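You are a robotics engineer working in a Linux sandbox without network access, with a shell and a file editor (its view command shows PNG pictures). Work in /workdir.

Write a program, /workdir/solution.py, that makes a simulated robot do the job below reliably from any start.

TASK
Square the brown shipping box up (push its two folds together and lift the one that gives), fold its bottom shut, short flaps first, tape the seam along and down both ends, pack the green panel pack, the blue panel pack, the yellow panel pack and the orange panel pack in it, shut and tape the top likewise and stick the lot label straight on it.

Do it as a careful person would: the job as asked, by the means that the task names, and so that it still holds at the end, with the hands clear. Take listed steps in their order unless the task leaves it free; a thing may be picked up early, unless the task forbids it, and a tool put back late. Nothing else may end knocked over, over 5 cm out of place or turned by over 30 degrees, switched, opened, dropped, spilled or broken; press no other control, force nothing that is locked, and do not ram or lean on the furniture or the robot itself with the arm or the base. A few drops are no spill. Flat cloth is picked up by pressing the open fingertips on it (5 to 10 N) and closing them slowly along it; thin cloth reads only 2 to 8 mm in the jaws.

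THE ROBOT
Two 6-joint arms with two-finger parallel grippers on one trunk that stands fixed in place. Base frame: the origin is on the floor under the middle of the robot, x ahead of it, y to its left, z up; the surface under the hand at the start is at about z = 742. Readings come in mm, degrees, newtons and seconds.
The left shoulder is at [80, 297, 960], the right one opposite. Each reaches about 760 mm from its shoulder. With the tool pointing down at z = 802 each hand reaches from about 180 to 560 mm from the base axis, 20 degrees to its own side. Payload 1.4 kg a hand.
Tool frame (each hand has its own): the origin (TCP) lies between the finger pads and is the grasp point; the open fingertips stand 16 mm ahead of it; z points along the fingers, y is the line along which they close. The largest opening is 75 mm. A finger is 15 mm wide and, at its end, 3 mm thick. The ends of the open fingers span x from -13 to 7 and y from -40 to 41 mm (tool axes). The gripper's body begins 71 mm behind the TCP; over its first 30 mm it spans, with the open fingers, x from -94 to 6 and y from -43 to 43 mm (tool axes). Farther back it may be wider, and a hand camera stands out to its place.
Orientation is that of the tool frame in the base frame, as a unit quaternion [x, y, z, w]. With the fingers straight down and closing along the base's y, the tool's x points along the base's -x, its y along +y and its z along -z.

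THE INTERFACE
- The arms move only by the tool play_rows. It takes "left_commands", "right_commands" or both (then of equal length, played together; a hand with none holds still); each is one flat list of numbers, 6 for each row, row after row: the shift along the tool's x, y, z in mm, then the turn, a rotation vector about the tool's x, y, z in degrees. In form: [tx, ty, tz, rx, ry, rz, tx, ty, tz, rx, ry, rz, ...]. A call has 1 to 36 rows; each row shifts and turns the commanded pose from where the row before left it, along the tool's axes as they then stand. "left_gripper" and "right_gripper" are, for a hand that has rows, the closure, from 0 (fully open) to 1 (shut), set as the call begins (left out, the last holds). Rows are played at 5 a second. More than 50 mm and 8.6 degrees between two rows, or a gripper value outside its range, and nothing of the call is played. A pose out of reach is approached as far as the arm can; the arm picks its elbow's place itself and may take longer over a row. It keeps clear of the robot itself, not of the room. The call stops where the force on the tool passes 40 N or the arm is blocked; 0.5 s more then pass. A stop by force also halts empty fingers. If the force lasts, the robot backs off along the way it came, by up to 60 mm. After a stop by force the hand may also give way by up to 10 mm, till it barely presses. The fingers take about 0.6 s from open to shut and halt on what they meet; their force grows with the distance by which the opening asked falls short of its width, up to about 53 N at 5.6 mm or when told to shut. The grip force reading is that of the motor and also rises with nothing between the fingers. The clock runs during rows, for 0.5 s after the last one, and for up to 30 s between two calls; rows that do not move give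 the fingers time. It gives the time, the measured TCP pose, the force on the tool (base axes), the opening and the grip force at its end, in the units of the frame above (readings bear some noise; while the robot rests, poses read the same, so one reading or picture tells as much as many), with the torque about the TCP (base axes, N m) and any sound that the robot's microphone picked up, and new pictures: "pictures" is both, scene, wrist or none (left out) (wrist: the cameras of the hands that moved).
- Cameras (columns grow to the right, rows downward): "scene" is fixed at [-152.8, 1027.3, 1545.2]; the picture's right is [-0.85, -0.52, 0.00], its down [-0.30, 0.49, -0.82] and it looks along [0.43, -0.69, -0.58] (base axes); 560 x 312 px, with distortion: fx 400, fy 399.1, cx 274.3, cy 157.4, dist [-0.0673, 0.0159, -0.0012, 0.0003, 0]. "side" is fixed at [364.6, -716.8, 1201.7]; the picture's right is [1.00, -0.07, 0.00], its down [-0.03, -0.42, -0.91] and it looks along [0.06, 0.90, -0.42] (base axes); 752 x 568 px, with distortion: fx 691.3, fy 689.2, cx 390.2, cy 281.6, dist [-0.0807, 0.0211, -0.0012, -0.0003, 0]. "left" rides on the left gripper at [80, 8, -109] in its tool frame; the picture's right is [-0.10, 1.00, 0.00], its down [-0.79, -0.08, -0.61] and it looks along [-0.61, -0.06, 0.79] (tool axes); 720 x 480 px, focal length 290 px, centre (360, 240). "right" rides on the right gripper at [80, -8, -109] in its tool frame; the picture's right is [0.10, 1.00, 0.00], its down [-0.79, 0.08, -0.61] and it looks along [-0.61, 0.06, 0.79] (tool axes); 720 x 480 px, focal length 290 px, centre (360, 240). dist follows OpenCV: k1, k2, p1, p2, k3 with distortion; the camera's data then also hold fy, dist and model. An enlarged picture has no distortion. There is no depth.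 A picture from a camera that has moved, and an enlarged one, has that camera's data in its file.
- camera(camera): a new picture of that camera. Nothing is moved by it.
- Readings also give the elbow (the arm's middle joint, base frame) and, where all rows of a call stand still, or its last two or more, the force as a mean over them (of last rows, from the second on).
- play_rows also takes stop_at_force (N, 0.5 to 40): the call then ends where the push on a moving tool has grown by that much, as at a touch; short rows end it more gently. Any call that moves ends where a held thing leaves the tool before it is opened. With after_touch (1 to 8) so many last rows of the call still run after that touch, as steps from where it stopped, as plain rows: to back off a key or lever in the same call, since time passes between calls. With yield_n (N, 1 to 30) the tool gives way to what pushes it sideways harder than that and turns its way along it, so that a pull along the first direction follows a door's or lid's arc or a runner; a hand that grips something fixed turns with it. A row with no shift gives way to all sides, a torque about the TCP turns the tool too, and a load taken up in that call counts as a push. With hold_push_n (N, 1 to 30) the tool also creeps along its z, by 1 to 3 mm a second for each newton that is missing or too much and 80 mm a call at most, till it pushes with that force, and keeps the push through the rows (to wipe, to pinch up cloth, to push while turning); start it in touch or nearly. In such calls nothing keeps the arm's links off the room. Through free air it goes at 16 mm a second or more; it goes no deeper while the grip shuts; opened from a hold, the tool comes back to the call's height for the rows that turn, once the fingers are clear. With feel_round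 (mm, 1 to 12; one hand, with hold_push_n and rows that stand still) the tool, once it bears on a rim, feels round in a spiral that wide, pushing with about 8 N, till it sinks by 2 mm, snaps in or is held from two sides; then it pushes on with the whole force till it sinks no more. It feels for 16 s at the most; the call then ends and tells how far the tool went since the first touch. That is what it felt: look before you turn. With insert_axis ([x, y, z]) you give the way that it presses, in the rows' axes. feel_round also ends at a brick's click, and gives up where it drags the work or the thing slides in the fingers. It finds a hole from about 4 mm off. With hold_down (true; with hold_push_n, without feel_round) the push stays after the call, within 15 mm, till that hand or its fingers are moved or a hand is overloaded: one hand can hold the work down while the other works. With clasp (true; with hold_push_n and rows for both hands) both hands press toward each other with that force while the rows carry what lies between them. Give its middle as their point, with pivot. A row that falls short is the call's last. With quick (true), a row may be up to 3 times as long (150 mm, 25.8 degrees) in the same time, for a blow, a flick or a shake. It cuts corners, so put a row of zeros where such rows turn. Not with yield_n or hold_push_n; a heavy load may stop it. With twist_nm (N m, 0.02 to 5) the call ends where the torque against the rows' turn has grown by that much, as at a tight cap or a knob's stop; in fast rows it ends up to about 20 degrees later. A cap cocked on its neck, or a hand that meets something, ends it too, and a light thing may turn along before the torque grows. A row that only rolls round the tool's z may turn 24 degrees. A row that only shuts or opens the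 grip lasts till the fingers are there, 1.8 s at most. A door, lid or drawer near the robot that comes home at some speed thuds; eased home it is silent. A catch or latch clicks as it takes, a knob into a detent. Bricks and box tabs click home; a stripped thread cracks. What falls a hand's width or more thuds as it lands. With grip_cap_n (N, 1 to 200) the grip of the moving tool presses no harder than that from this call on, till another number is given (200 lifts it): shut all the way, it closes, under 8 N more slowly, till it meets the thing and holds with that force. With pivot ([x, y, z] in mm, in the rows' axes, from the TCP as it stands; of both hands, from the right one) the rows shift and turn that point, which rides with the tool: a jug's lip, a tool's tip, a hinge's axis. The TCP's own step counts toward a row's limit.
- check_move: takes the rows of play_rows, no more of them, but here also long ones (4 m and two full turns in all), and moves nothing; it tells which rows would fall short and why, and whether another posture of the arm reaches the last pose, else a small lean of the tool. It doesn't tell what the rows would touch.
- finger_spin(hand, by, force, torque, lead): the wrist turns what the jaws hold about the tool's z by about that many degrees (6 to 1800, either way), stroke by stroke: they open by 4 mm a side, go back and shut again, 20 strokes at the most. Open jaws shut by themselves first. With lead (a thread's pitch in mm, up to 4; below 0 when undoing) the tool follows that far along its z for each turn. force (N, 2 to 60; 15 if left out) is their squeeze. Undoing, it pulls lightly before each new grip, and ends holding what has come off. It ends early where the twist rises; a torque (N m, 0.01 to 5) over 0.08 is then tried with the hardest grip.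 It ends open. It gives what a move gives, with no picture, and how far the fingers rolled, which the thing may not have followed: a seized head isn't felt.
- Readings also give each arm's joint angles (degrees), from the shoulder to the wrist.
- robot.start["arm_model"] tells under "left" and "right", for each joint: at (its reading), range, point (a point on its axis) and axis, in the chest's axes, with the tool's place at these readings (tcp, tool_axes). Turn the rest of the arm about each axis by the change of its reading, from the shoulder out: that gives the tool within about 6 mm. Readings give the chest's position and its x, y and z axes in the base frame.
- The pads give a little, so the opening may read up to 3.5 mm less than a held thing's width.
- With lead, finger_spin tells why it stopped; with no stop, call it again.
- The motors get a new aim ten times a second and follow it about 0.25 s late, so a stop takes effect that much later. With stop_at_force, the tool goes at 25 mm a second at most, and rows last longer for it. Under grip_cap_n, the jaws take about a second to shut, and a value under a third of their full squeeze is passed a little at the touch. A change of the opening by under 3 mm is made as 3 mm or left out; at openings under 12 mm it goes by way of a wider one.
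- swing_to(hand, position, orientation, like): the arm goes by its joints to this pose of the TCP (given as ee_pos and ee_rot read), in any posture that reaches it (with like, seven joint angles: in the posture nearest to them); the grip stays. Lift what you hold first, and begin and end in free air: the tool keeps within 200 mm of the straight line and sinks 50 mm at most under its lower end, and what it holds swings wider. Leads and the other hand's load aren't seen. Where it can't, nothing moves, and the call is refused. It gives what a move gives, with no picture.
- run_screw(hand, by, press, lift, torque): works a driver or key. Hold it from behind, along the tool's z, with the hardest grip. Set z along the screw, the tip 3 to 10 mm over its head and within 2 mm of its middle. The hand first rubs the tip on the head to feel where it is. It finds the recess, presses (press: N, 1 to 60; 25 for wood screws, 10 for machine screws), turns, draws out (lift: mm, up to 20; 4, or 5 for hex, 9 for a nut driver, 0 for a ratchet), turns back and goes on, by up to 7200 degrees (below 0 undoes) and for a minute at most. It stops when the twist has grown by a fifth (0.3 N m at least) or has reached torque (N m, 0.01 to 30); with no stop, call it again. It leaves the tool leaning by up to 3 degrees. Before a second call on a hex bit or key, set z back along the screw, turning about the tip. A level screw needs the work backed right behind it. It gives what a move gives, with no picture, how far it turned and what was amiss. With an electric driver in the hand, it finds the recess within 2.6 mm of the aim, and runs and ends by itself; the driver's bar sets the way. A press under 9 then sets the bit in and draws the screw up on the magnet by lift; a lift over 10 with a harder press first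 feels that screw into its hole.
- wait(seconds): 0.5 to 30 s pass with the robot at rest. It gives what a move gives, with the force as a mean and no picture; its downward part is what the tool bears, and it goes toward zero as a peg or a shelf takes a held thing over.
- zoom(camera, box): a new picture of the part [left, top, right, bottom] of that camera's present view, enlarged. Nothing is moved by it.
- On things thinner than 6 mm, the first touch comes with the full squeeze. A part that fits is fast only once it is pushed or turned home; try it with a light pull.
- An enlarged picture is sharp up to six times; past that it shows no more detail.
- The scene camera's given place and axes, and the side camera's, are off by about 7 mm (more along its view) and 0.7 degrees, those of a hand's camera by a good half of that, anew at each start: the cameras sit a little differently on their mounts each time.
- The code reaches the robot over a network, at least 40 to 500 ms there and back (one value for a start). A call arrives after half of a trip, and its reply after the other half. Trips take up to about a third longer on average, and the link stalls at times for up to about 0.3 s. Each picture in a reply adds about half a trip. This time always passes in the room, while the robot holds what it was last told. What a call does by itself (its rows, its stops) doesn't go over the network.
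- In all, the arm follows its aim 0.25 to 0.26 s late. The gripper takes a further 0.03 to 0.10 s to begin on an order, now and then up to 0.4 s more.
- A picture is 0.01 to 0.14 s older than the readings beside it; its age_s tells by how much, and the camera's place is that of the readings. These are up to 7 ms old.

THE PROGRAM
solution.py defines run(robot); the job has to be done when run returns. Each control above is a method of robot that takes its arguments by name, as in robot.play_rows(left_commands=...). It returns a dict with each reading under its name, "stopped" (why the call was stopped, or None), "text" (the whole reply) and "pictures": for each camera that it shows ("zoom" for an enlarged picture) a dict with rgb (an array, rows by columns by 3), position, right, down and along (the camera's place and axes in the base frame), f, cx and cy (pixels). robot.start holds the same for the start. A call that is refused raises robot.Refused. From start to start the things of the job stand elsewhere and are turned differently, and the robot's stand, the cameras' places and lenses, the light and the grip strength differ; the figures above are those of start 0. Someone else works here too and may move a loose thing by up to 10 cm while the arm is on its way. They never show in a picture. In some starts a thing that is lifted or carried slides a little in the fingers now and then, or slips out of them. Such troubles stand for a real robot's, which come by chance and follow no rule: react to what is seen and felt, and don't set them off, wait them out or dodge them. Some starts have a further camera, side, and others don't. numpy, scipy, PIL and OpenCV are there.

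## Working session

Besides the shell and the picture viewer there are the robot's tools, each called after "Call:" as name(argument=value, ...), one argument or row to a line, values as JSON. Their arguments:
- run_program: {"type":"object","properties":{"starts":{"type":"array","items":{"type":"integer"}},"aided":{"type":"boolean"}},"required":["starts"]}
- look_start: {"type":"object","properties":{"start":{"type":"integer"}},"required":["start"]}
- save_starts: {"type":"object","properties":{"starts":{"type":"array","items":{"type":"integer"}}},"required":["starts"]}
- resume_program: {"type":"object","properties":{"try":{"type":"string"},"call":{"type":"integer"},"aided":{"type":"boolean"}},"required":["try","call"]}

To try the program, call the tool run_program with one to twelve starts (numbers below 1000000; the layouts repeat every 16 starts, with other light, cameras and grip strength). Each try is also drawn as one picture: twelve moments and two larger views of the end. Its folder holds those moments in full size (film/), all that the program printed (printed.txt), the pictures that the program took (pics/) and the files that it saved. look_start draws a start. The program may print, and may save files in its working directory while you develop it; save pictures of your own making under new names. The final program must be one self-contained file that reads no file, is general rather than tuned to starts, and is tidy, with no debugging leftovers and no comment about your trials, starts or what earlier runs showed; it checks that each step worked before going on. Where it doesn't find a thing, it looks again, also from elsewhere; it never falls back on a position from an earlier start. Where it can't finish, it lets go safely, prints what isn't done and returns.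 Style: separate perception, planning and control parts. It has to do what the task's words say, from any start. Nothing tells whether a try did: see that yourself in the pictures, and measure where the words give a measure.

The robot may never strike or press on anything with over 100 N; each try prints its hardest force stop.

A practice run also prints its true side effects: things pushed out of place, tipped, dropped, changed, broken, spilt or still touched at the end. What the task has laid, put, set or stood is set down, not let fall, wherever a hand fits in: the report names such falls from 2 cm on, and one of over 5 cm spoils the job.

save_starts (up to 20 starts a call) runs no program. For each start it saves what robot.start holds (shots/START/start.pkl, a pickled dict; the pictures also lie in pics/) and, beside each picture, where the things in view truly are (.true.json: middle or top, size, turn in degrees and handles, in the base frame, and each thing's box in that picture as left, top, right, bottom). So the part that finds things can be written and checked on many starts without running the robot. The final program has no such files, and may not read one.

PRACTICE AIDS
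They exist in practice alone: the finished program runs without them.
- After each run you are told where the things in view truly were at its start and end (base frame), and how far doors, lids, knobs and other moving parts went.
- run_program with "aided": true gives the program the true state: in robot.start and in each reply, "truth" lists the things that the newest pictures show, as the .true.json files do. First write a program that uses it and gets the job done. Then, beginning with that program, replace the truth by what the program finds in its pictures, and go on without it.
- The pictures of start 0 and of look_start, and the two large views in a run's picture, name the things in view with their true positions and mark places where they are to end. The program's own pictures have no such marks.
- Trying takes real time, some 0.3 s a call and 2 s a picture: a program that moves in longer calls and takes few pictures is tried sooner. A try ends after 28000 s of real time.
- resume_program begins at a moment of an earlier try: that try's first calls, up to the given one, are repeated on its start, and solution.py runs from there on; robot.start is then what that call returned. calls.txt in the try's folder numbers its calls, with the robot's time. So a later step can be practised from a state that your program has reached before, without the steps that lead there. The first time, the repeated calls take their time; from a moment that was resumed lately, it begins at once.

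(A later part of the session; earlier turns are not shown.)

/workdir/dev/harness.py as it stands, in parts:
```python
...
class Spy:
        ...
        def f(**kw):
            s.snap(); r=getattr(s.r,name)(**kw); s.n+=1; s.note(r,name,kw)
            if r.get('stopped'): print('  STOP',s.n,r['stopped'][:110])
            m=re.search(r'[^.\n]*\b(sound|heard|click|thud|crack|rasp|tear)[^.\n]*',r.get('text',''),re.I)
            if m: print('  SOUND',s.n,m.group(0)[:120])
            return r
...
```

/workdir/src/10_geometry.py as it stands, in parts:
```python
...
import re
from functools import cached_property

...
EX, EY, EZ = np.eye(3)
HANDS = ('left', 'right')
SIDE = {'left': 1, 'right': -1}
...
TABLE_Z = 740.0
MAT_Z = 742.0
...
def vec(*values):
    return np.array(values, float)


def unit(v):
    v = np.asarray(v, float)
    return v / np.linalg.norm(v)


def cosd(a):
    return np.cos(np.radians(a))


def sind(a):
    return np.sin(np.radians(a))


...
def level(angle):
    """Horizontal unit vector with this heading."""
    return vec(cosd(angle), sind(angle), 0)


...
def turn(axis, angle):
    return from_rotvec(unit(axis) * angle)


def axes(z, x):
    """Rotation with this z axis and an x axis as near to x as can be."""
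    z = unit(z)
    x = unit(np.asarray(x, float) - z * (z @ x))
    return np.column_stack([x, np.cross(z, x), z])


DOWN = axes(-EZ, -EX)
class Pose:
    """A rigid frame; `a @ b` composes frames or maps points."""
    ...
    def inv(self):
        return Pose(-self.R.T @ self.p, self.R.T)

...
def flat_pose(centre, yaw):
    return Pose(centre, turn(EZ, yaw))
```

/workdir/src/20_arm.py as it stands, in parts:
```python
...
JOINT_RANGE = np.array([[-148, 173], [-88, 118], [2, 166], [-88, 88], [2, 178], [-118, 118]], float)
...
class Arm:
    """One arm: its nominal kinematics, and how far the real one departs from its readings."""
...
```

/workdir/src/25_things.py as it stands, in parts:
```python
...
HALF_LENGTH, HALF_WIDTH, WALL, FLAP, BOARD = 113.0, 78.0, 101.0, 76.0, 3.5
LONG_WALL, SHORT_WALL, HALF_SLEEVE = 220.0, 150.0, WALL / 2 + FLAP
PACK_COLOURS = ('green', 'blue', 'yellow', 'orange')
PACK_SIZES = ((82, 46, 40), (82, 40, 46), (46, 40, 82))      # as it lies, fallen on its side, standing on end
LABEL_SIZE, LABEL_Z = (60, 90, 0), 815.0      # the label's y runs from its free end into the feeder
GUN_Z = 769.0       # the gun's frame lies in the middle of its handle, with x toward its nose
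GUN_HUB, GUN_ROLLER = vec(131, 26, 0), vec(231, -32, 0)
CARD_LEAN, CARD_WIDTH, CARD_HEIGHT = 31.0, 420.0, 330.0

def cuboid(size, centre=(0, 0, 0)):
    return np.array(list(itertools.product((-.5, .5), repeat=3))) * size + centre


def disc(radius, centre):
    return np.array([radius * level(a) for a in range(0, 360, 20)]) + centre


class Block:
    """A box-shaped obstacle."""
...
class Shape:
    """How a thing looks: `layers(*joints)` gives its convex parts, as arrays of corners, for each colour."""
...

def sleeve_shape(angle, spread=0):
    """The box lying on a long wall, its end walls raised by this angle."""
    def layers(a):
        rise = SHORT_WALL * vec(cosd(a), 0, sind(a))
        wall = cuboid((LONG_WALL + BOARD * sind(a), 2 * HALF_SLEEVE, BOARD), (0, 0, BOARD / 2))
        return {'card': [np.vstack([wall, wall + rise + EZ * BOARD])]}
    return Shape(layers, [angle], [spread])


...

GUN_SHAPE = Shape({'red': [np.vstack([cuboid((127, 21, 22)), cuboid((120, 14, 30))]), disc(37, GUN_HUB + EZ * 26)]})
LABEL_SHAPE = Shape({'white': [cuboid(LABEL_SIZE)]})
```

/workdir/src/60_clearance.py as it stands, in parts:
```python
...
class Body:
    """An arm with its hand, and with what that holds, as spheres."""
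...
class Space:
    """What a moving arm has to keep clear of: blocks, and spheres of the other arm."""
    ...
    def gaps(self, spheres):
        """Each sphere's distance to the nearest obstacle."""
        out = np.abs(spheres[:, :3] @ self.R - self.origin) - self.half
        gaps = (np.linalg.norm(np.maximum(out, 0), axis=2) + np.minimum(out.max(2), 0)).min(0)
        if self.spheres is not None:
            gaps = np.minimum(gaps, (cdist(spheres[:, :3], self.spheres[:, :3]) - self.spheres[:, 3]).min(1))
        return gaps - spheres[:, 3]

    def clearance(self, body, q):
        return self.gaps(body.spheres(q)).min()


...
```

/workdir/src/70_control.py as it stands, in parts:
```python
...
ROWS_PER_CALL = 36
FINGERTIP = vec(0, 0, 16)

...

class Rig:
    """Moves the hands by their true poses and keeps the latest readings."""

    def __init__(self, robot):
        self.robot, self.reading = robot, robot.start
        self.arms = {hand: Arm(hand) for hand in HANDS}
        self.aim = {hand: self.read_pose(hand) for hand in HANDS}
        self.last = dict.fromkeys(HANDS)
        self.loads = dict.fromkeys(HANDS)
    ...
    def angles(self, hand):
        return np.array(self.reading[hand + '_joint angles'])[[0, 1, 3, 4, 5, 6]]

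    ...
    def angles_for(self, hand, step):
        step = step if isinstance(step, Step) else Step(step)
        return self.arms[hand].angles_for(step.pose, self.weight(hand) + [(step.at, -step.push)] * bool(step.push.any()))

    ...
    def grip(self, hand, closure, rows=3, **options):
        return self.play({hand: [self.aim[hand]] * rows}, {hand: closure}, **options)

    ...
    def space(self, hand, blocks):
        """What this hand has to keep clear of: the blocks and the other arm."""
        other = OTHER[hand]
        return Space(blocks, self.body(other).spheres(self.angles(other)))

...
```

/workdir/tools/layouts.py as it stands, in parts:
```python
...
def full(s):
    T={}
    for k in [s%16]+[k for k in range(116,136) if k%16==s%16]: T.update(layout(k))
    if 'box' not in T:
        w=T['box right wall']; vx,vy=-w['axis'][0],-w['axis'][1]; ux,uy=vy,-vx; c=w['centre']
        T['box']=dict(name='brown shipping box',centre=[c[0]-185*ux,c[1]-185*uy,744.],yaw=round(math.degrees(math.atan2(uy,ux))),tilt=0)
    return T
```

View /workdir/view/m.png

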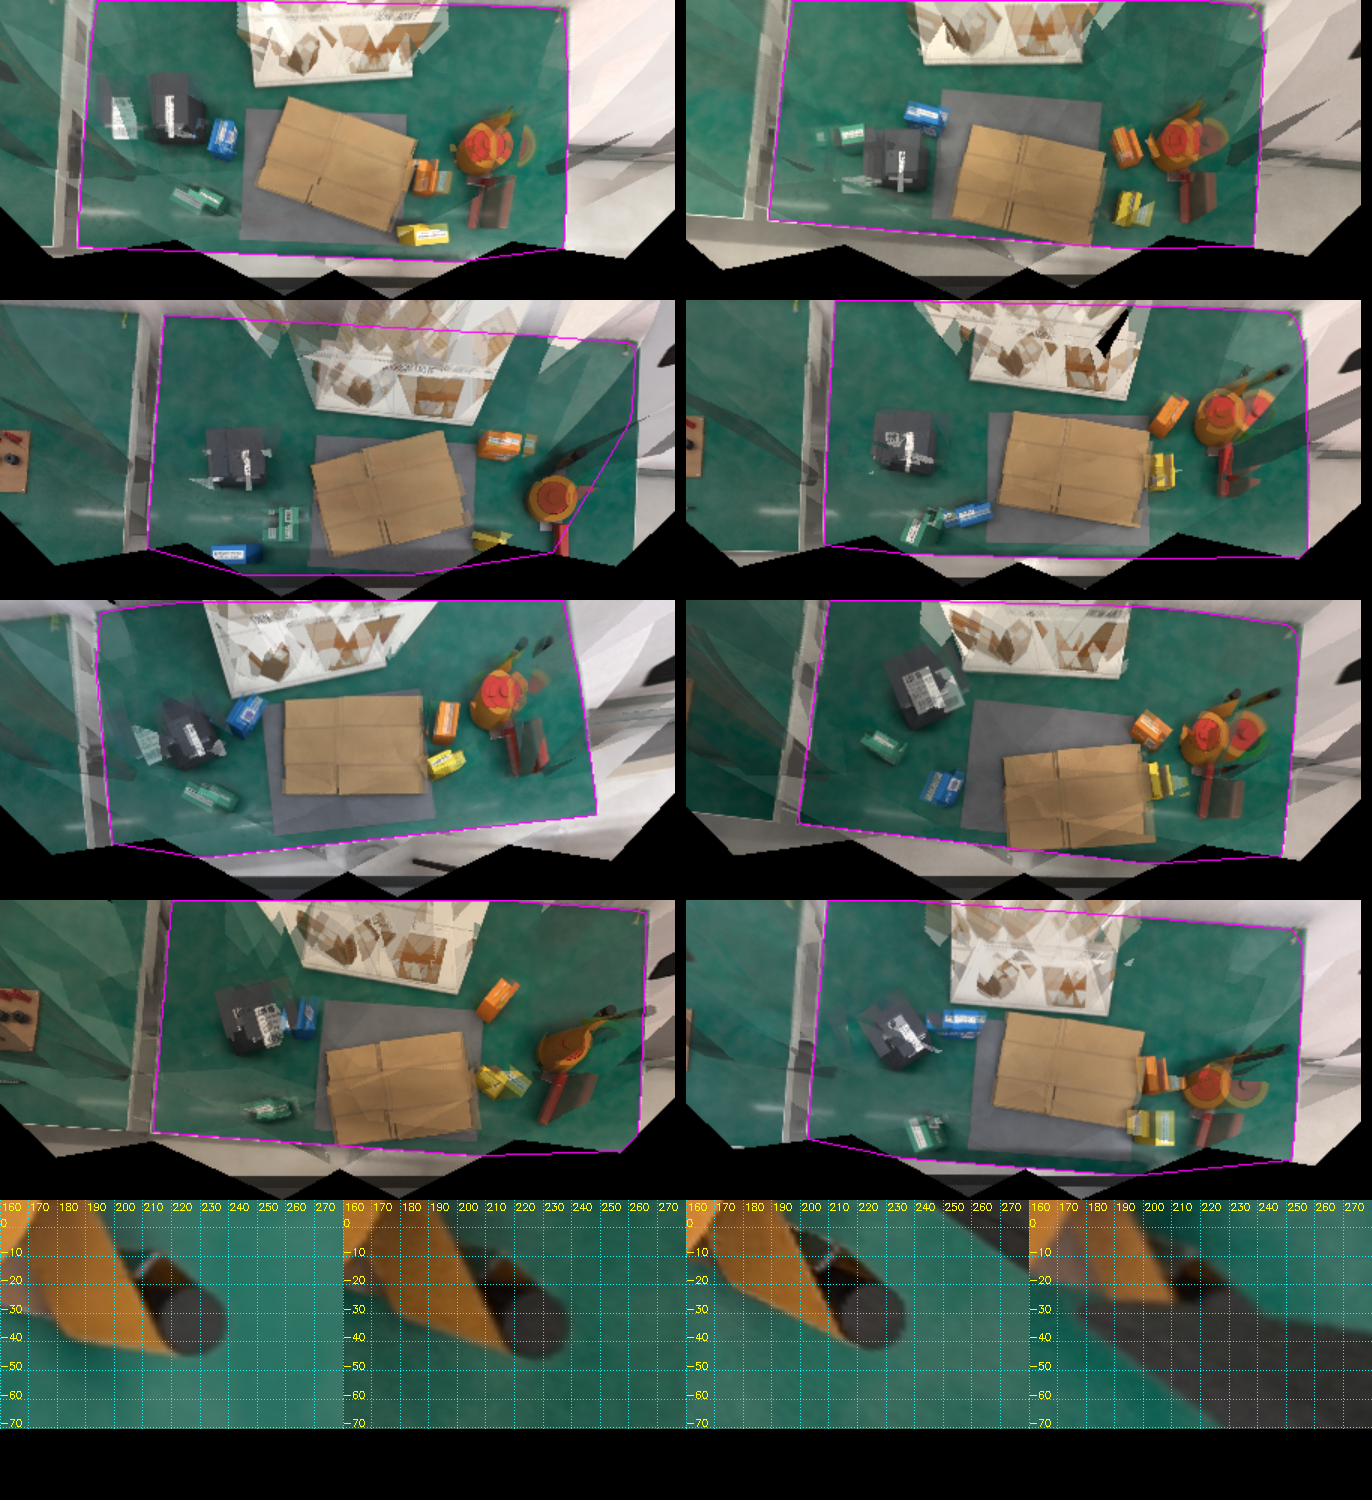

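```bash
cd /workdir && python3 - <<'E'
p='/workdir/src/25_things.py'; s=open(p).read()
s=s.replace("GUN_HUB, GUN_ROLLER = vec(131, 26, 0)","GUN_HUB, GUN_ROLLER = vec(130, 27, 0)").replace("31.0, 420.0, 330.0","31.0, 440.0, 330.0")
s=s[:s.index("GUN_SHAPE =")]+'''class Thing:
    """A loose thing: how it looks and lies, its bulk as blocks and as spheres in its own frame, and where it is."""

    def __init__(self, name, shape, z, yaws, bulk, spheres=None, weight=0, centre=(0, 0, 0)):
        self.name, self.shape, self.z, self.yaws, self.bulk = name, shape, z, yaws, bulk
        self.spheres, self.weight, self.centre = spheres, weight, centre
        self.pose = self.joints = None

    def blocks(self, pose=None):
        return [Block(pose or self.pose, size, centre) for size, centre in self.bulk]


def placed_spheres(pose, spheres):
    return np.column_stack([pose @ spheres[:, :3], spheres[:, 3]])


def sleeve(angle=2.0, spread=0):
    """The box lying on a long wall, its end walls raised by this angle."""
    lean, height = SHORT_WALL * cosd(angle), SHORT_WALL * sind(angle) + 2 * BOARD
    bulk = [((LONG_WALL + abs(lean) + 2 * BOARD, 2 * HALF_SLEEVE, height), (lean / 2, 0, height / 2))]
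    return Thing('box', Shape(sleeve_layers, [angle], [spread]), MAT_Z, range(-135, -44, 5), bulk)


def standing_box(rim, short=0, long=0, spread=25):
    """The box standing with its upper rim at this height and its upper flaps folded in by these angles."""
    depth, above = rim - MAT_Z, FLAP * cosd(min(short, long)) + 1
    shape = Shape(partial(box_layers, depth), [0, short, short, long, long], [3] + [spread] * 4)
    bulk = [((2 * HALF_LENGTH, 2 * HALF_WIDTH, depth + above), (0, 0, (above - depth) / 2))]
    return Thing('box', shape, rim, range(-160, 20, 6), bulk)


def pack(colour, size=PACK_SIZES[0]):
    """A pack about the middle of its top; the green one stands out from the table by that face alone."""
    length, width, height = size
    layers = {colour: [cuboid((length, width, 0)) if colour == 'green' else cuboid(size, (0, 0, -height / 2))]}
    if size == PACK_SIZES[0]:
        layers['white'] = [cuboid((73, 19, 0))]
    centres = np.vstack([cuboid(vec(*size) - 22), cuboid((0, width - 22, height - 22))[:4]]) - EZ * height / 2
    return Thing(colour, Shape(layers), TABLE_Z + height, range(0, 180, 10), [(size, (0, 0, -height / 2))],
                 np.column_stack([centres, [14] * 12]), .8, (0, 0, -height / 2))


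def tape_gun():
    handle = np.vstack([cuboid((126, 21, 22)), cuboid((119, 14, 30))]) + EX * 5.5
    bulk = [((130, 24, 44), (5, 0, -7)), ((40, 56, 30), (55, 4, -14)), ((108, 108, 58), GUN_HUB), ((62, 70, 56), (214, -10, -1))]
    spheres = ([(x, 0, 0, 18) for x in (-45, -20, 5, 30, 55)] + [(x, y, z, 16) for x, y in ((200, -10), (232, -28)) for z in (-16, 0, 16)]
               + [(*(GUN_HUB + 30 * level(a) + EZ * z), 24) for a in range(0, 360, 60) for z in (-8, 8)])
    return Thing('tape gun', Shape({'red': [handle, disc(36, GUN_HUB + EZ * 24)]}), GUN_Z, range(0, 360, 6), bulk,
                 np.array(spheres, float), 4.4, (102, 15, -2))


def lot_label():
    """The label, with the feeder that it lies on as part of its bulk."""
    return Thing('lot label', Shape({'white': [cuboid(LABEL_SIZE)]}), LABEL_Z, range(-180, 0, 10),
                 [((122, 120, 75), (0, 38, -38)), ((60, 90, 2), (0, 0, 0))],
                 np.array([(x, y, -4, 17) for x in (-15, 15) for y in (-28, 0, 28)], float))


'''
a=s.index("def sleeve_shape"); b=s.index("class Thing")
s=s[:a]+'''def sleeve_layers(angle):
    wall = cuboid((LONG_WALL + BOARD * sind(angle), 2 * HALF_SLEEVE, BOARD), (0, 0, BOARD / 2))
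    return {'card': [np.vstack([wall, wall + SHORT_WALL * vec(cosd(angle), 0, sind(angle)) + EZ * BOARD])]}


def box_layers(depth, shear, *flaps):
    """The standing box with this shear and these angles of its left, right, near and far flaps."""
    parts = [cuboid((LONG_WALL + BOARD, SHORT_WALL + 2 * BOARD, depth), (0, 0, -depth / 2))]
    for inward, angle in zip((EX, -EX, EY, -EY), flaps):
        width, hinge = (SHORT_WALL, -inward * LONG_WALL / 2 - EZ * 4) if inward[0] else (LONG_WALL, -inward * LONG_HINGE)
        frame = Pose(hinge, axes(EZ * cosd(angle) + inward * sind(angle), np.cross(EZ, inward)))
        parts.append(frame @ cuboid((width - 6, BOARD, FLAP), (0, 0, FLAP / 2)))
    return {'card': [part + np.outer(part[:, 1], (sind(shear), cosd(shear) - 1, 0)) for part in parts]}


'''+s[b:]
s=s.replace("PACK_COLOURS =","SHORT_HINGE, LONG_HINGE = 111.5, 76.5\nUPRIGHT_RIM, UPTURNED_RIM = MAT_Z + WALL + 1, MAT_Z + WALL + FLAP\nPACK_COLOURS =")
open(p,'w').write(s)
p='/workdir/src/10_geometry.py'; s=open(p).read()
s=s.replace("import cached_property","import cached_property, partial"); open(p,'w').write(s)
p='/workdir/src/70_control.py'; s=open(p).read()
a=s.index("FINGERTIP = "); b=s.index("class Rig"); s=s[:a]+"\n\n"+s[b:]; open(p,'w').write(s)
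E
cat > src/55_strokes.py <<'E'
# ======================================================================================
# Planning: where the fingers go for each piece of work
# ======================================================================================

FINGERTIP, TIP_FRONT, TIP_MIDDLE, TIP_BACK = vec(0, 0, 16), vec(5, 0, 16), vec(-3, 0, 16), vec(-8, 0, 16)
SQUARE_YAW, TAPING_YAW = -90.0, -56.0
CLASP_FORCE = 6.0
CARRY_GRIP, WORK_GRIP = Pose((15, 0, 0), DOWN), Pose((45, 0, 0), turn(EZ, 180) @ DOWN)      # the tool in the gun's frame
TAB_DEPTH = 50.0
PACK_SLOTS = ((-3, 30, 0), (-3, -30, 0), (-16, 30, 1), (-16, -30, 1))       # x, y and layer in the box


class Step:
    """A true tool pose, with the force that a point of the tool is to exert there."""

    def __init__(self, pose, push=(0, 0, 0), at=FINGERTIP):
        self.pose, self.push, self.at = pose, np.array(push, float), np.array(at, float)

    def blend(self, other, part):
        at = other.at if not self.push.any() else self.at if not other.push.any() else self.at + (other.at - self.at) * part
        return Step(self.pose.blend(other.pose, part), self.push + (other.push - self.push) * part, at)

    def forces(self, load=None):
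        """The outside forces on the tool, each as (point in the tool frame, force)."""
        return [(self.at, -self.push)] * bool(self.push.any()) + ([(load.centre, -EZ * load.thing.weight)] if load else [])


def as_step(goal):
    return goal if isinstance(goal, Step) else Step(goal)


class Load:
    """A thing in a hand; `grip` is the tool's pose in the thing's frame."""

    def __init__(self, thing, grip):
        self.thing, self.grip = thing, grip
        self.centre, self.spheres = grip.inv() @ thing.centre, placed_spheres(grip.inv(), thing.spheres)


def lean(toward, angle, x):
    """The tool pointing down, its tip leaning by this angle toward a level direction."""
    return axes(-EZ * cosd(angle) + unit(toward) * sind(angle), x)


def tip_step(frame, point, R, at=FINGERTIP, push=(0, 0, 0)):
    """A point of the tool at a place, with an attitude and a push, all given in a thing's frame."""
    return Step(frame @ Pose(np.asarray(point, float) - R @ at, R), frame.R @ push, at)


def touch(point, normal, R, force=0, away=0, drag=(0, 0, 0)):
    """The shut fingertips pressing on a surface along its inward normal, or standing off from it."""
    lead = (cuboid((16, 5, 0)) @ (normal @ R)).max()
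    return tip_step(Pose(), point - normal * (away + lead), R, TIP_MIDDLE, normal * force + drag)


def attitudes(toward, leans=(50, 35, 20), sways=(0, 20, -20, 35, -35, 50, -50)):
    """Attitudes of a tool that points down and leans toward a level direction."""
    return [axes(-EZ + toward * np.tan(np.radians(a)) + np.cross(EZ, toward) * np.tan(np.radians(b)), turn(EZ, spin) @ -toward)
            for a in leans for b in sways for spin in (0, 45, -45, 90, -90, 135, -135, 180)]


def flat_press(flat, hand, force=0, away=0, drag=(0, 0, 0)):
    """A fingertip on top of the flat box, steep enough to take it along."""
    point = flat @ ((-50, -25, 9) if hand == 'left' else (170, -25, 11))
    outward = unit((point - (60, 300 * SIDE[hand], 0)) * (1, 1, 0))
    return touch(point, -EZ, lean(outward, 12, -outward), force, away, drag)


def fold_stop(flat, away=0, height=0):
    """The left fingertip on the mat behind the left fold."""
    return tip_step(flat, (-LONG_WALL / 2 - away, 0, height), turn(EX, 12) @ lean(EX, 45, -EY))


def fold_lift(flat, angle, radius=135, height=3):
    """The right fingertip under the right end wall, which is raised by this angle."""
    point = (LONG_WALL / 2 + radius * cosd(angle), 0, height + radius * sind(angle))
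    return tip_step(flat, point, lean(-EX, 25 + min(angle, 90) / 6, -EY))


def pitched(angle):
    """The direction across a box that lies this far from straight up, toward its far side."""
    return EY * sind(angle) + EZ * cosd(angle)


def end_clasp(frame, hand, pitch, slant, force=0, away=0):
    """Both open fingertips on an end wall; the frame lies midway between the end walls."""
    inward = SIDE[hand] * EX
    R = axes(inward * cosd(slant) + pitched(pitch) * sind(slant), pitched(pitch))
    return tip_step(frame, -inward * (HALF_LENGTH + away), R, TIP_BACK, inward * force)


def end_pin(frame, hand, pitch, spin, force=0, away=0):
    """The shut fingertips on an end wall, nearly square to it, so that they hold it by friction."""
    inward = SIDE[hand] * EX
    R = axes(inward * cosd(15) + pitched(pitch) * sind(15), pitched(spin))
    return touch(frame @ (-inward * HALF_LENGTH), frame.R @ inward, frame.R @ R, force, away)


def at_height(pose, z):
    return Pose((pose.p[0], pose.p[1], z), pose.R)


def roll_step(tube, spot, hand, angle, lift=15, force=CLASP_FORCE, away=0, pitch=112):
    """Both hands tipping the lying sleeve away from the robot, onto its top flaps at the work spot."""
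    middle = at_height(tube.blend(spot, angle / 90), MAT_Z + (HALF_SLEEVE - 1) * sind(angle) + HALF_WIDTH * cosd(angle) + lift)
    return end_clasp(middle @ Pose(17 * pitched(angle)), hand, pitch + angle, 14, force, away)


def flip_step(box, spot, hand, angle, lift=1, force=CLASP_FORCE, away=0):
    """Both hands turning the upturned box over about its long axis, onto the work spot."""
    rest = np.interp(angle, (0, 180), (UPTURNED_RIM - 82, MAT_Z + 79))
    high = np.interp(angle, (0, 24, 144, 180), (857, 880, 880, 845))
    frame = at_height(box.blend(spot, angle / 180), rest + (high - rest) * lift)
    return end_pin(frame, hand, 128 + 52 * angle / 180, 118 + .96 * angle, force, away)


def short_flap(box, hand, angle, radius=45, force=0, tilt=None, aside=0):
    """A fingertip on the short flap at its own end of the box, which is folded in by this angle."""
    inward = SIDE[hand] * EX
    normal = inward * cosd(angle) - EZ * sind(angle)
    tilt = np.interp(angle, (0, 90, 130, 165), (55, 35, 22, 10)) if tilt is None else tilt
    point = -inward * SHORT_HINGE + (0, aside, -4) + radius * (EZ * cosd(angle) + inward * sind(angle)) - 2 * normal
    return tip_step(box, point, lean(inward, tilt, -inward), TIP_FRONT, force * normal)


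def long_flap(box, hand, angle, radius=58, force=0, aside=0):
    """The left fingertip on the far long flap or the right one on the near flap, which is folded in by this angle."""
    along, inward = SIDE[hand] * EX, -SIDE[hand] * EY
    normal = inward * cosd(angle) - EZ * sind(angle)
    point = -inward * LONG_HINGE - along * aside + radius * (EZ * cosd(angle) + inward * sind(angle)) - normal * (2 + 5 * cosd(angle))
    return tip_step(box, point, lean(along, 52, -along), TIP_FRONT, force * normal)


def wall_push(box, hand, way, ends, R, force=0, away=0):
    """A fingertip beside a corner, on an end wall or a long wall, where it turns the box this way round."""
    side = SIDE[hand]
    point, normal = ((-HALF_LENGTH, -55 * way, 0), EX) if ends else ((-80, HALF_WIDTH * way, 0), -way * EY)
    return touch(box @ (side * vec(*point) - EZ * 25), box.R @ normal * side, R, force, away)


def seam_hold(box, height=0, force=0):
    """The left fingertips astride the seam, holding both long flaps down."""
    return tip_step(box, (-60, 0, 2 + height), lean(EX, 30, -EX), FINGERTIP, -EZ * force)


def roller_step(box, grip, x, z, swing, push=(0, 0, 0)):
    """The gun nose down over the seam with its roller's axis here, the nose swung ahead by this angle."""
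    nose, back = -EZ * cosd(swing) - EX * sind(swing), EX * cosd(swing) - EZ * sind(swing)
    return tip_step(box, (x, 0, z), axes(np.cross(nose, back), nose) @ grip.R, grip.inv() @ GUN_ROLLER, push)


def taping_strokes(box, grip):
    """The gun's way up the right end wall, along the seam, down the left end wall, through the cut and off."""
    at = partial(roller_step, box, grip)
    wall, right, left, down = HALF_LENGTH + 12, (-5.5, 0, 0), (5.5, 0, 0), (0, 0, -6.5)
    return {
        'ready': [at(wall + 25, -TAB_DEPTH, 10)],
        'up': [at(wall, -TAB_DEPTH, 10)] + [at(wall, -TAB_DEPTH, 10, right)] * 3 + [at(wall, -12, 10, right), at(wall, -12, 10)],
        'over': [at(wall + 1, 10, 10), at(118, 17, 10), at(102, 14, 10)] + [at(102, 14, 10, down)] * 3 + [at(45, 14, 5, down)],
        'along': [at(0, 14, -5, down), at(-30, 14, -12, down), at(-60, 14, -20, down), at(-101, 14, -38, down), at(-101, 14, -38)],
        'down': [at(-118, 16, -44), at(-wall - 3, 6, -48), at(-wall, -12, -48)] + [at(-wall, -12, -48, left)] * 3
                + [at(-wall, -TAB_DEPTH, -48, left)] * 2,
        'cut': [at(-wall, -TAB_DEPTH, -36, (4, 0, 0))] * 2 + [at(-wall, -TAB_DEPTH, -36), at(-wall - 25, 5 - TAB_DEPTH, -36)],
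        'off': [at(-wall - 25, 50, -36)]}


def pack_grips(thing, hand, tilts=(0,)):
    """Ways to hold a pack across its width, as tool poses in its frame; a tilt stretches the arm's reach."""
    outward = unit((thing.pose.p - (60, 300 * SIDE[hand], 0)) * (1, 1, 0)) @ thing.pose.R
    return [Pose((way * 4, 0, -4), axes(np.clip(outward * np.tan(np.radians(tilt)), (-1, -.2, 0), (1, .2, 0)) - EZ, way * EX))
            for tilt in tilts for way in (1, -1)]


def packing_path(box, hand, load, x, y, floor):
    """The tool's way down between the upright flaps, leaning toward the box's middle, till the pack stands here."""
    inward = SIDE[hand] * EX
    R = box.R @ axes((x, y, -215), -inward)
    corners = (load.grip.inv() @ cuboid(*load.thing.bulk[0])) @ R.T
    low = at_height(Pose(box @ (x, y, 0) - corners.mean(0), R), floor - corners[:, 2].min())
    entry = Pose(box @ (x / 2, y * .7, FLAP + 14 + low.p[2] - floor), box.R @ lean(inward + EY * .6, 20, -inward))
    return [entry, at_height(low, max(box.p[2] + 16, low.p[2] + 20)), low]


def label_grip(bearing, tilt, way):
    """The tool in the label's frame, pinching its free end from this bearing."""
    toward = level(90 - bearing)
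    z = toward * cosd(tilt) - EZ * sind(tilt)
    return Pose(vec(-.4 * bearing, -34, 0) - z * 8, axes(z, way * np.cross(EZ, toward)))


E
cat > /tmp/a.py <<'E'
exec(open('/workdir/tools/lib.py').read())
arms={h:Arm(h) for h in HANDS}; gun=Load(tape_gun(),WORK_GRIP); pk=Load(pack('blue'),Pose((4,0,-4),axes(-EZ,EX)))
def m(items):
    best=(99,'')
    for h,steps,load in items:
        for st in map(as_step,steps):
            q,mg=arms[h].angles_for(st.pose,st.forces(load))
            if mg<best[0]:
                d=np.minimum(q-JOINT_RANGE[:,0],JOINT_RANGE[:,1]-q); best=(mg,h[0]+(str(d.argmin()+1) if d.min()<=mg+1e-6 else 's'))
            c=Space([]).clearance(Body(arms[h],0),arms[h].angles_for(st.pose)[0])
            if c<-6 and c/3<best[0]: best=(c/3,h[0]+'c')
    return f'{best[0]:3.0f}{best[1]}'
def P(x,y,z,yaw=-90): return flat_pose((x,y,z),yaw)
def flaps(B): return [(h,[short_flap(B,h,-30,55),short_flap(B,h,0,110),short_flap(B,h,90,45,4.5),short_flap(B,h,160,45,4.5),long_flap(B,h,-15,100,0,70),long_flap(B,h,-15),long_flap(B,h,20,58,7),long_flap(B,h,90,58,7)],None) for h in HANDS]
def tape(B): return [('right',sum(taping_strokes(B,WORK_GRIP).values(),[]),gun),('left',[seam_hold(B,75),seam_hold(B,0,11)],None)]
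ST={'square':lambda x,y:[('left',[fold_stop(P(x,y,742),15,40)],None),('right',[fold_lift(P(x,y,742),a,r) for a,r in((0,162),(60,135),(100,185),(125,165),(150,120))],None)],
'roll0':lambda x,y:[(h,[roll_step(P(x,y,742),P(410,-30,742),h,0,0,0,25)]+[roll_step(P(x,y,742),P(410,-30,742),h,a) for a in(0,30)],None) for h in HANDS],
'roll1':lambda x,y:[(h,[roll_step(P(x,y,742),P(x,y,742),h,90,0,0,25)]+[roll_step(P(x,y,742),P(x,y,742),h,a) for a in(90,)],None) for h in HANDS],
'flapsB':lambda x,y:flaps(P(x,y,919)),'flapsT':lambda x,y:flaps(P(x,y,844)),'tapeB':lambda x,y:tape(P(x,y,919,-56)),'tapeT':lambda x,y:tape(P(x,y,844,-56)),
'flip':lambda x,y:[(h,[flip_step(P(x,y,742),P(x,y,742),h,a,0,0,25) for a in(0,180)]+[flip_step(P(x,y,742),P(x,y,742),h,a) for a in(0,90,180)],None) for h in HANDS],
'pack':lambda x,y:[(h,packing_path(P(x,y,844),h,pk,-3,30,749),pk) for h in HANDS]}
K=list(ST)
for grp in (K[:3],K[3:6],K[6:]):
    print('   ','|'.join(k.ljust(41) for k in grp))
    for x in range(500,339,-30): print(x,' | '.join(' '.join(m(ST[k](x,y)) for y in range(60,-121,-30)) for k in grp))
E
python3 /tmp/a.py
```

```text
    square                                   |roll0                                    |roll1                                    
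500   5rs   8rs  10rs  11rs  11rs   8r4   3r4 | -12l6   7l5  10r5   7r5 -12r6 -58r6 -59r6 | -37l4 -22l4  -4r4 -22r4 -37r4 -43r4 -47r4
470  18rs  22rs  24rs  23r4  20r4  16r4  12r4 | -20l6   6l5  10r5   6r5 -20r6 -54r6 -48r6 | -21l4  -9l4   6r4  -9r4 -21r4 -32r4 -48r4
440  32rs  34r4  32r4  29r4  25r4  21r4  17r4 | -31l6   5r4  10r5   5l4 -31r6 -43r6 -38r6 | -13l4  -2l4   8r5  -2r4 -13r4 -22r4 -30r4
410  41r4  39r4  36r4  33r4  29r4  25r4  21r4 | -45l6  -2r4   3l4  -2l4 -45r6 -56r6 -32r6 |  -8l4   3l4   8r5   3r4  -8r4 -16r4 -23r4
380  42l5  43r4  40r4  36r4  32r4  28r4  24r4 | -62l6 -10r4  -4l4 -10l4 -62r6 -53r6 -36r6 |  -4l4   7l4   8r5   7r4  -4r4 -11r4 -18r4
350  37l3  35l3  34l3  34l3  35r4  31r4  26r4 | -46l6 -19r4 -14l4 -19l4 -46r6 -38r6 -40r6 |  -2l6   9l6   8l5   9r6  -2r6  -9r6 -15r6
    flapsB                                   |flapsT                                   |tapeB                                    
500 -38ls -37ls -37ls -38ls -40ls -43ls -46ls | -22ls -21ls -22ls -23ls -25ls -27ls -32ls |  26rs  28ls  23ls  18ls  11ls   4ls  -4ls
470 -24ls -24ls -24ls -25ls -27ls -29ls -33ls |  -8ls  -7ls  -8ls  -9ls -11ls -14ls -19ls |  29rs  31l4  31l4  28ls  21ls  14ls   6ls
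440 -11ls -11ls -11ls -12ls -14ls -17ls -20ls |   6ls   7ls   6ls   5ls   3ls  -0ls  -6ls |  32rs  34l4  34l4  33l4  31ls  23ls  15ls
410  -5l4   1l4   2ls   1ls  -1ls  -4ls -10r4 |  19l4  21ls  20ls  19ls  17ls  13ls   6r6 |  33r5  33r5  34r5  34r3  33r3  30r3  23ls
380   6l4  12l4  15ls  14ls   8r4  -1r4  -8r4 |  21l6  30l4  33l5  31r6  21r6  12r6   4r6 |  30r5  30r5  28r3  28r3  28r3  27r3  24r3
350   9l4  17l4  23l4  17r4   9r4  -0r4  -8r4 |  20l6  30r3  29r3  26r3  20r6  11r6   2r6 |  26r3  24r3  22r3  22r3  21r3  22r3  22r3
    tapeT                                    |flip                                     |pack                                     
500  26r4  25r4  25r4  22r4  19r4  16r4  12r4 | -24l6  -0l6  11r5  -0r6 -24r6 -52r6 -56r6 | -35rs -26rs -17ls -26ls -36ls -46ls -56ls
470  22r4  22r4  21r4  21r4  18r4  14r4  11r4 | -30l6  -2l6  11r5  -2r6 -30r6 -59r6 -61r6 | -25rs -15rs  -5ls -15ls -25ls -35ls -46ls
440  19r4  19r4  18r4  18r4  17r4  14r4  11r4 | -36l6  -5l6  11l5  -5r6 -36r6 -58r6 -54r6 | -15rs  -4rs   5ls  -5ls -15ls -26ls -37ls
410  17r4  16r4  16r4  16r4  16r4  13r4  11r4 | -44l6  -9l6  12l5  -9r6 -44r6 -51r6 -47r6 |  -5rs   6rs  16ls   6ls  -5ls -16ls -28ls
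380  14r4  14r4  14r4  14r4  14r4  12r3   9r3 | -53l6 -13l6  10l3 -13r6 -53r6 -59r6 -40r6 |   4rs  15rs  26ls  15ls   4ls  -8ls -19ls
350  -6rc  -6rc  -6rc  -6rc  -6rc  -6rc  -6rc | -60l6 -20l6   3l3 -20r6 -60r6 -55r6 -33r6 |  13rs  24rs  29r4  24ls  13ls   1ls -12ls
```

```bash
cd /workdir && cat > /tmp/a.py <<'E'
exec(open('/workdir/tools/lib.py').read())
sys.path.insert(0,'/workdir/tools'); from layouts import full
arms={h:Arm(h) for h in HANDS}
for s in range(128,144):
    T=full(s if s<132 else s-16); t=T['lot label']; print(s%16,(flat_pose(t['centre'],t['yaw'])@(0,38,0))[:2],t['yaw'],end='; ')
print()
def P(x,y,z,yaw=-90): return flat_pose((x,y,z),yaw)
def mg(h,steps): return min(arms[h].angles_for(st.pose,st.forces())[1] for st in steps)
def low(h,steps,w):
    o=[]
    for st in steps:
        sp=Body(arms[h],w).spheres(arms[h].angles_for(st.pose)[0]); o.append((sp[:,2]-sp[:,3]).min())
    return min(o)
def roll0(B,h): return max((mg(h,[roll_step(B,B,h,a,pitch=p) for a in(0,15,30)]),p) for p in range(96,137,8))
def roll(B,h): return max((mg(h,[roll_step(B,B,h,a,pitch=p) for a in(0,45,90)]),p) for p in range(88,137,6))
def flipst(B,h,a,p0,p1,s0): return end_pin(at_height(B,np.interp(a,(0,30,150,180),(835,880,880,825))),h,p0+(p1-p0)*a/180,s0+a*.96,6)
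def flip(B,h): return max((mg(h,[flipst(B,h,a,p0,p1,s0) for a in(0,90,180)]),p0,p1,s0) for p0 in(110,130,150) for p1 in(160,190,220) for s0 in(70,95,120))
for f in(roll,flip):
  for x in(410,380):
    print(f.__name__,x)
    for yaw in range(-75,-106,-5): print(yaw,' '.join('%3.0f/%3.0f'%tuple(f(P(x,y,742,yaw),h)[0] for h in HANDS) for y in range(0,-121,-30)))
B=P(395,0,742)
print([ (s0,round(low('left',[flipst(B,'left',0,140,180,s0)],0)),round(low('left',[flipst(B,'left',90,140,180,s0)],0)),round(low('left',[flipst(B,'left',180,140,180,s0)],0))) for s0 in range(70,131,10)])
print([ (p,round(low('left',[roll_step(B,B,'left',0,0,pitch=p)],75))) for p in range(90,131,10)],[round(low('left',[roll_step(B,B,'left',a)],75)) for a in range(0,91,15)])
E
python3 /tmp/a.py
```

```text
0 [434.8 429. ] -84.0; 1 [545. 411.] -90.0; 2 [427.9 312. ] -93.0; 3 [432.9 251.3] -85.0; 4 [470.7 293.4] -97.0; 5 [492.7 370.5] -66.0; 6 [601.7 263.5] -66.0; 7 [529.5 224.5] -74.0; 8 [491.9 315.7] -57.0; 9 [398.2 424.9] -122.0; 10 [565.2 422.4] -48.0; 11 [489.7 395.6] -83.0; 12 [532.4 379.4] -100.0; 13 [435.5 340.6] -69.0; 14 [581.8 327. ] -84.0; 15 [416.7 380.8] -75.0; 
roll 410
-75  -2/-41  -4/-40  -4/-46  -2/-45  -0/-39
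-80   6/ -4   5/-39   3/-36   3/-41   4/-44
-85   7/  7   7/ -2   8/-37  10/-36  10/-39
-90   8/  8   7/  7   8/ -2   9/-33  11/-38
-95   7/  7   8/  7   7/  7   8/ -5   9/-35
-100  -4/  6   6/  6   8/  7   8/  6   9/ -9
-105 -41/ -2  -6/  4   5/  4   9/  6   8/  6
roll 380
-75 -10/-35 -12/-36 -11/-41  -9/-43  -6/-38
-80   2/ -2  -2/-34  -4/-37  -3/-37  -1/-42
-85   6/  7   6/ -2   5/-34   4/-38   4/-38
-90   7/  7   6/  7   7/ -6   8/-35  11/-37
-95   7/  6   8/  7   7/  6   8/-14   9/-36
-100  -2/  2   7/  2   8/  4   7/  5   8/-24
-105 -35/-10  -3/ -5   6/ -3   8/  0   8/  2
flip 410
-75   1/-19  -2/-23  -3/-15  -2/-21   0/-28
-80   9/  2   8/-19   6/-21   5/-16   6/-20
-85  15/  8  16/  2  16/-19  13/-17  13/-17
-90  12/ 12  15/  8  18/  2  21/-19  21/-13
-95   8/ 15  12/ 12  14/  8  17/  2  20/-18
-100   2/  9   7/ 10  11/  7  14/  7  16/  1
-105 -19/  1   2/  4   6/  5  10/  6  13/  4
flip 380
-75  -9/-18 -12/-20 -11/-16  -9/-20  -6/-22
-80   3/  3   0/-19  -2/-16  -2/-18  -1/-18
-85   9/  8   9/  2   8/-17   6/-10   6/-20
-90  11/ 11  15/  8  16/  2  17/-17  15/-11
-95   8/  9  12/  8  15/  7  18/ -2  21/-24
-100   3/  3   8/  3  12/  5  14/  1  17/-15
-105 -18/ -9   3/ -3   8/ -2  11/  0  14/ -2
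[(70, 786, 817, 801), (80, 797, 812, 812), (90, 809, 809, 810), (100, 813, 809, 806), (110, 816, 812, 795), (120, 802, 817, 784), (130, 789, 825, 775)]
[(90, 777), (100, 781), (110, 786), (120, 790), (130, 782)] [802, 829, 839, 842, 838, 827, 811]
```

```bash
cd /workdir && cat > /tmp/a.py <<'E'
exec(open('/workdir/tools/lib.py').read())
arms={h:Arm(h) for h in HANDS}; gun=Load(tape_gun(),WORK_GRIP)
def rate(h,steps,space,touched,floor):
    body=Body(arms[h],0); score=30
    for st in steps:
        score=min(score,3*arms[h].angles_for(st.pose,st.forces())[1])
        if score<=floor: break
        sp=body.spheres(arms[h].angles_for(st.pose)[0]); gaps=np.minimum(space.gaps(sp),touched.gaps(sp)+np.maximum(0,25-.3*np.linalg.norm(sp[:,:3]-st.pose@st.at,axis=1)))
        score=min(score,gaps.min())
    return score
def hold(B):
    S=taping_strokes(B,WORK_GRIP); sw=np.vstack([Body(arms['right'],22,gun.spheres).spheres(arms['right'].angles_for(s.pose)[0]) for s in S['over'][-1:]+S['along'][:-1]+S['down'][1::5]+S['cut'][-1:]])
    sp=Space([],sw); to=Space(standing_box(B.p[2],90,90).blocks(B)); top=-99; ch=None
    for s in(0,40,80,-40):
        for R in attitudes(-B.R[:,1])+attitudes(B.R[:,0]):
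            r=rate('left',[touch(B@(s,58,1.5),-EZ,R,14),touch(B@(s,58,1.5),-EZ,R,0,20)],sp,to,top)
            if r>top: top,ch=r,(s,R)
    return f'{top:3.0f} s{ch[0]} {ch[1][:,2]@B.R*10} {ch[1][:,0]@B.R*10}'.ljust(44)
t=time.time()
for z in(844,919):
  for yaw in(-45,-56,-68): print(z,yaw,*[hold(flat_pose((395,y,z),yaw)) for y in(20,-10,-40)])
print(time.time()-t)
E
python3 /tmp/a.py; grep -h -E '^left|^right|roller' runs/046_start0/printed.txt runs/055_start0/printed.txt | head -30
```

```text
844 -45   7 s-40 [ 7.5 -2.3 -6.3] [-6.7 -2.6 -7. ]    19 s-40 [ 6.1 -6.1 -5.1] [-3.6  3.6 -8.6]    20 s-40 [ 2.3 -7.5 -6.3] [-2.6 -6.7  7. ]  
844 -56  -4 s-40 [ 7.5 -2.3 -6.3] [-6.7 -2.6 -7. ]    10 s-40 [ 7.  -4.1 -5.9] [-7.2 -4.  -5.7]    19 s-40 [ 7.  -4.1 -5.9] [-7.2 -4.  -5.7]  
844 -68 -16 s-40 [ 7.  -4.1 -5.9] [-2.6  6.2 -7.4]    -0 s-40 [ 7.5 -2.3 -6.3] [-6.7 -2.6 -7. ]    -1 s0 [ 7.5 -2.3 -6.3] [-6.7 -2.6 -7. ]    
919 -45  10 s-40 [ 7.  -4.1 -5.9] [-7.2 -4.  -5.7]    19 s-40 [ 6.1 -6.1 -5.1] [-3.6  3.6 -8.6]    19 s-40 [ 4.1 -7.  -5.9] [-8.1 -5.8  1.2]  
919 -56 -13 s-40 [ 5.5 -2.9 -7.9] [ 4.7 -6.7  5.7]     3 s-40 [ 7.  -4.1 -5.9] [-7.2 -4.  -5.7]    11 s-40 [ 7.  -4.1 -5.9] [-7.2 -4.  -5.7]  
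919 -68 -20 s-40 [ 7.5 -2.3 -6.3] [-6.7 -2.6 -7. ]   -19 s0 [ 7.7  0.  -6.4] [-6.4  0.  -7.7]     -19 s-40 [ 5.7  0.  -8.2] [-8.2  0.  -5.7]  
19.75851583480835
left 20.036111762777665 40 [ 0.1 -8.1 -5.9] [-9.5  1.8 -2.6]
[105] press roller [126.1   0.8 -55. ] phi 9.2 F [ 5.8 -0.  -4.2] [-1.5 -0.2 14.9]
[106] up roller [126.9  -1.1 -14.8] phi 9.3 F [ 0.1  0.3 -4.3] [-1.3 -0.7 13.2]
[107] corner roller [101.3  -0.3  12.4] phi 9.4 F [0.6 0.3 0.5] [-0.7 -0.2 12.8]
[108] top roller [49.4  1.2 12.9] phi 4.0 F [1.  0.5 2.7] [-0.7 -1.4 12.6]
[114] end roller [-99.8   1.2  15.8] phi -38.9 F [ 0.8 -1.5 -5.5] [-1.2 -0.5  9.3]
[116] edge roller [-116.2   -2.4   -7.4] phi -49.8 F [-3.4 -0.8 -3.8] [ 1.6 -0.9  6.8]
[117] down roller [-115.8   -2.5  -49.7] phi -49.8 F [-3.  -0.4 -1.8] [ 0.1 -0.5  8.6]
[120] cut roller [-115.6   -0.5  -52.5] phi -42.3 F [-2.6  0.2 -4. ] [-0.  -0.7  8.2]
[121] away roller [-149.7    1.9  -52.4] phi -35.6 F [ 0.8  1.5 -4.3] [ 0.5 -0.3  9.2]
right_moment: [0.0, 0.0, -0.01]
right_width: 0.0
right_grasp_force: 0.1
right_joint angles: [28.7, -4.1, 0.0, 162.5, -13.3, 87.0, -103.1]
right_elbow: [60.9, -300.0, 1222.9]
left 17.429726042181947 -40 [-1.6 -8.4 -5.1] [ 1.   5.  -8.6]
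[287] press roller [125.8   1.4 -53. ] phi 9.8 F [ 5.6  0.4 -4.5] [-2.5  0.3 15.4]
[288] up roller [127.7  -1.6 -14.1] phi 9.7 F [ 0.9  0.1 -6. ] [-2.2  0.  13. ]
[289] corner roller [104.    1.   13.9] phi 9.8 F [ 0.8 -0.2 -0.4] [-1.6 -0.9 13.4]
[290] top roller [49.9  1.1 14.5] phi 4.6 F [0.6 0.9 2.2] [-1.8  0.  13.4]
[296] end roller [-98.9   0.9  16.1] phi -38.2 F [ 1.2 -0.5 -3.2] [ 1.1 -0.5 15.1]
[298] edge roller [-119.9   -0.4   -7.8] phi -48.4 F [-4.2  0.2 -4.3] [ 0.1  0.2 13.5]
[299] down roller [-119.7   -0.8  -49.4] phi -48.6 F [-4.1 -0.  -2.4] [ 0.1 -0.7 14.1]
[301] cut roller [-119.6   -1.8  -54.7] phi -41.2 F [-4.9  1.4 -5.1] [ 0.4 -0.4 14.9]
[302] away roller [-148.8    0.2  -51.5] phi -35.1 F [ 0.2  0.1 -4.7] [-0.   0.1 14.3]
```

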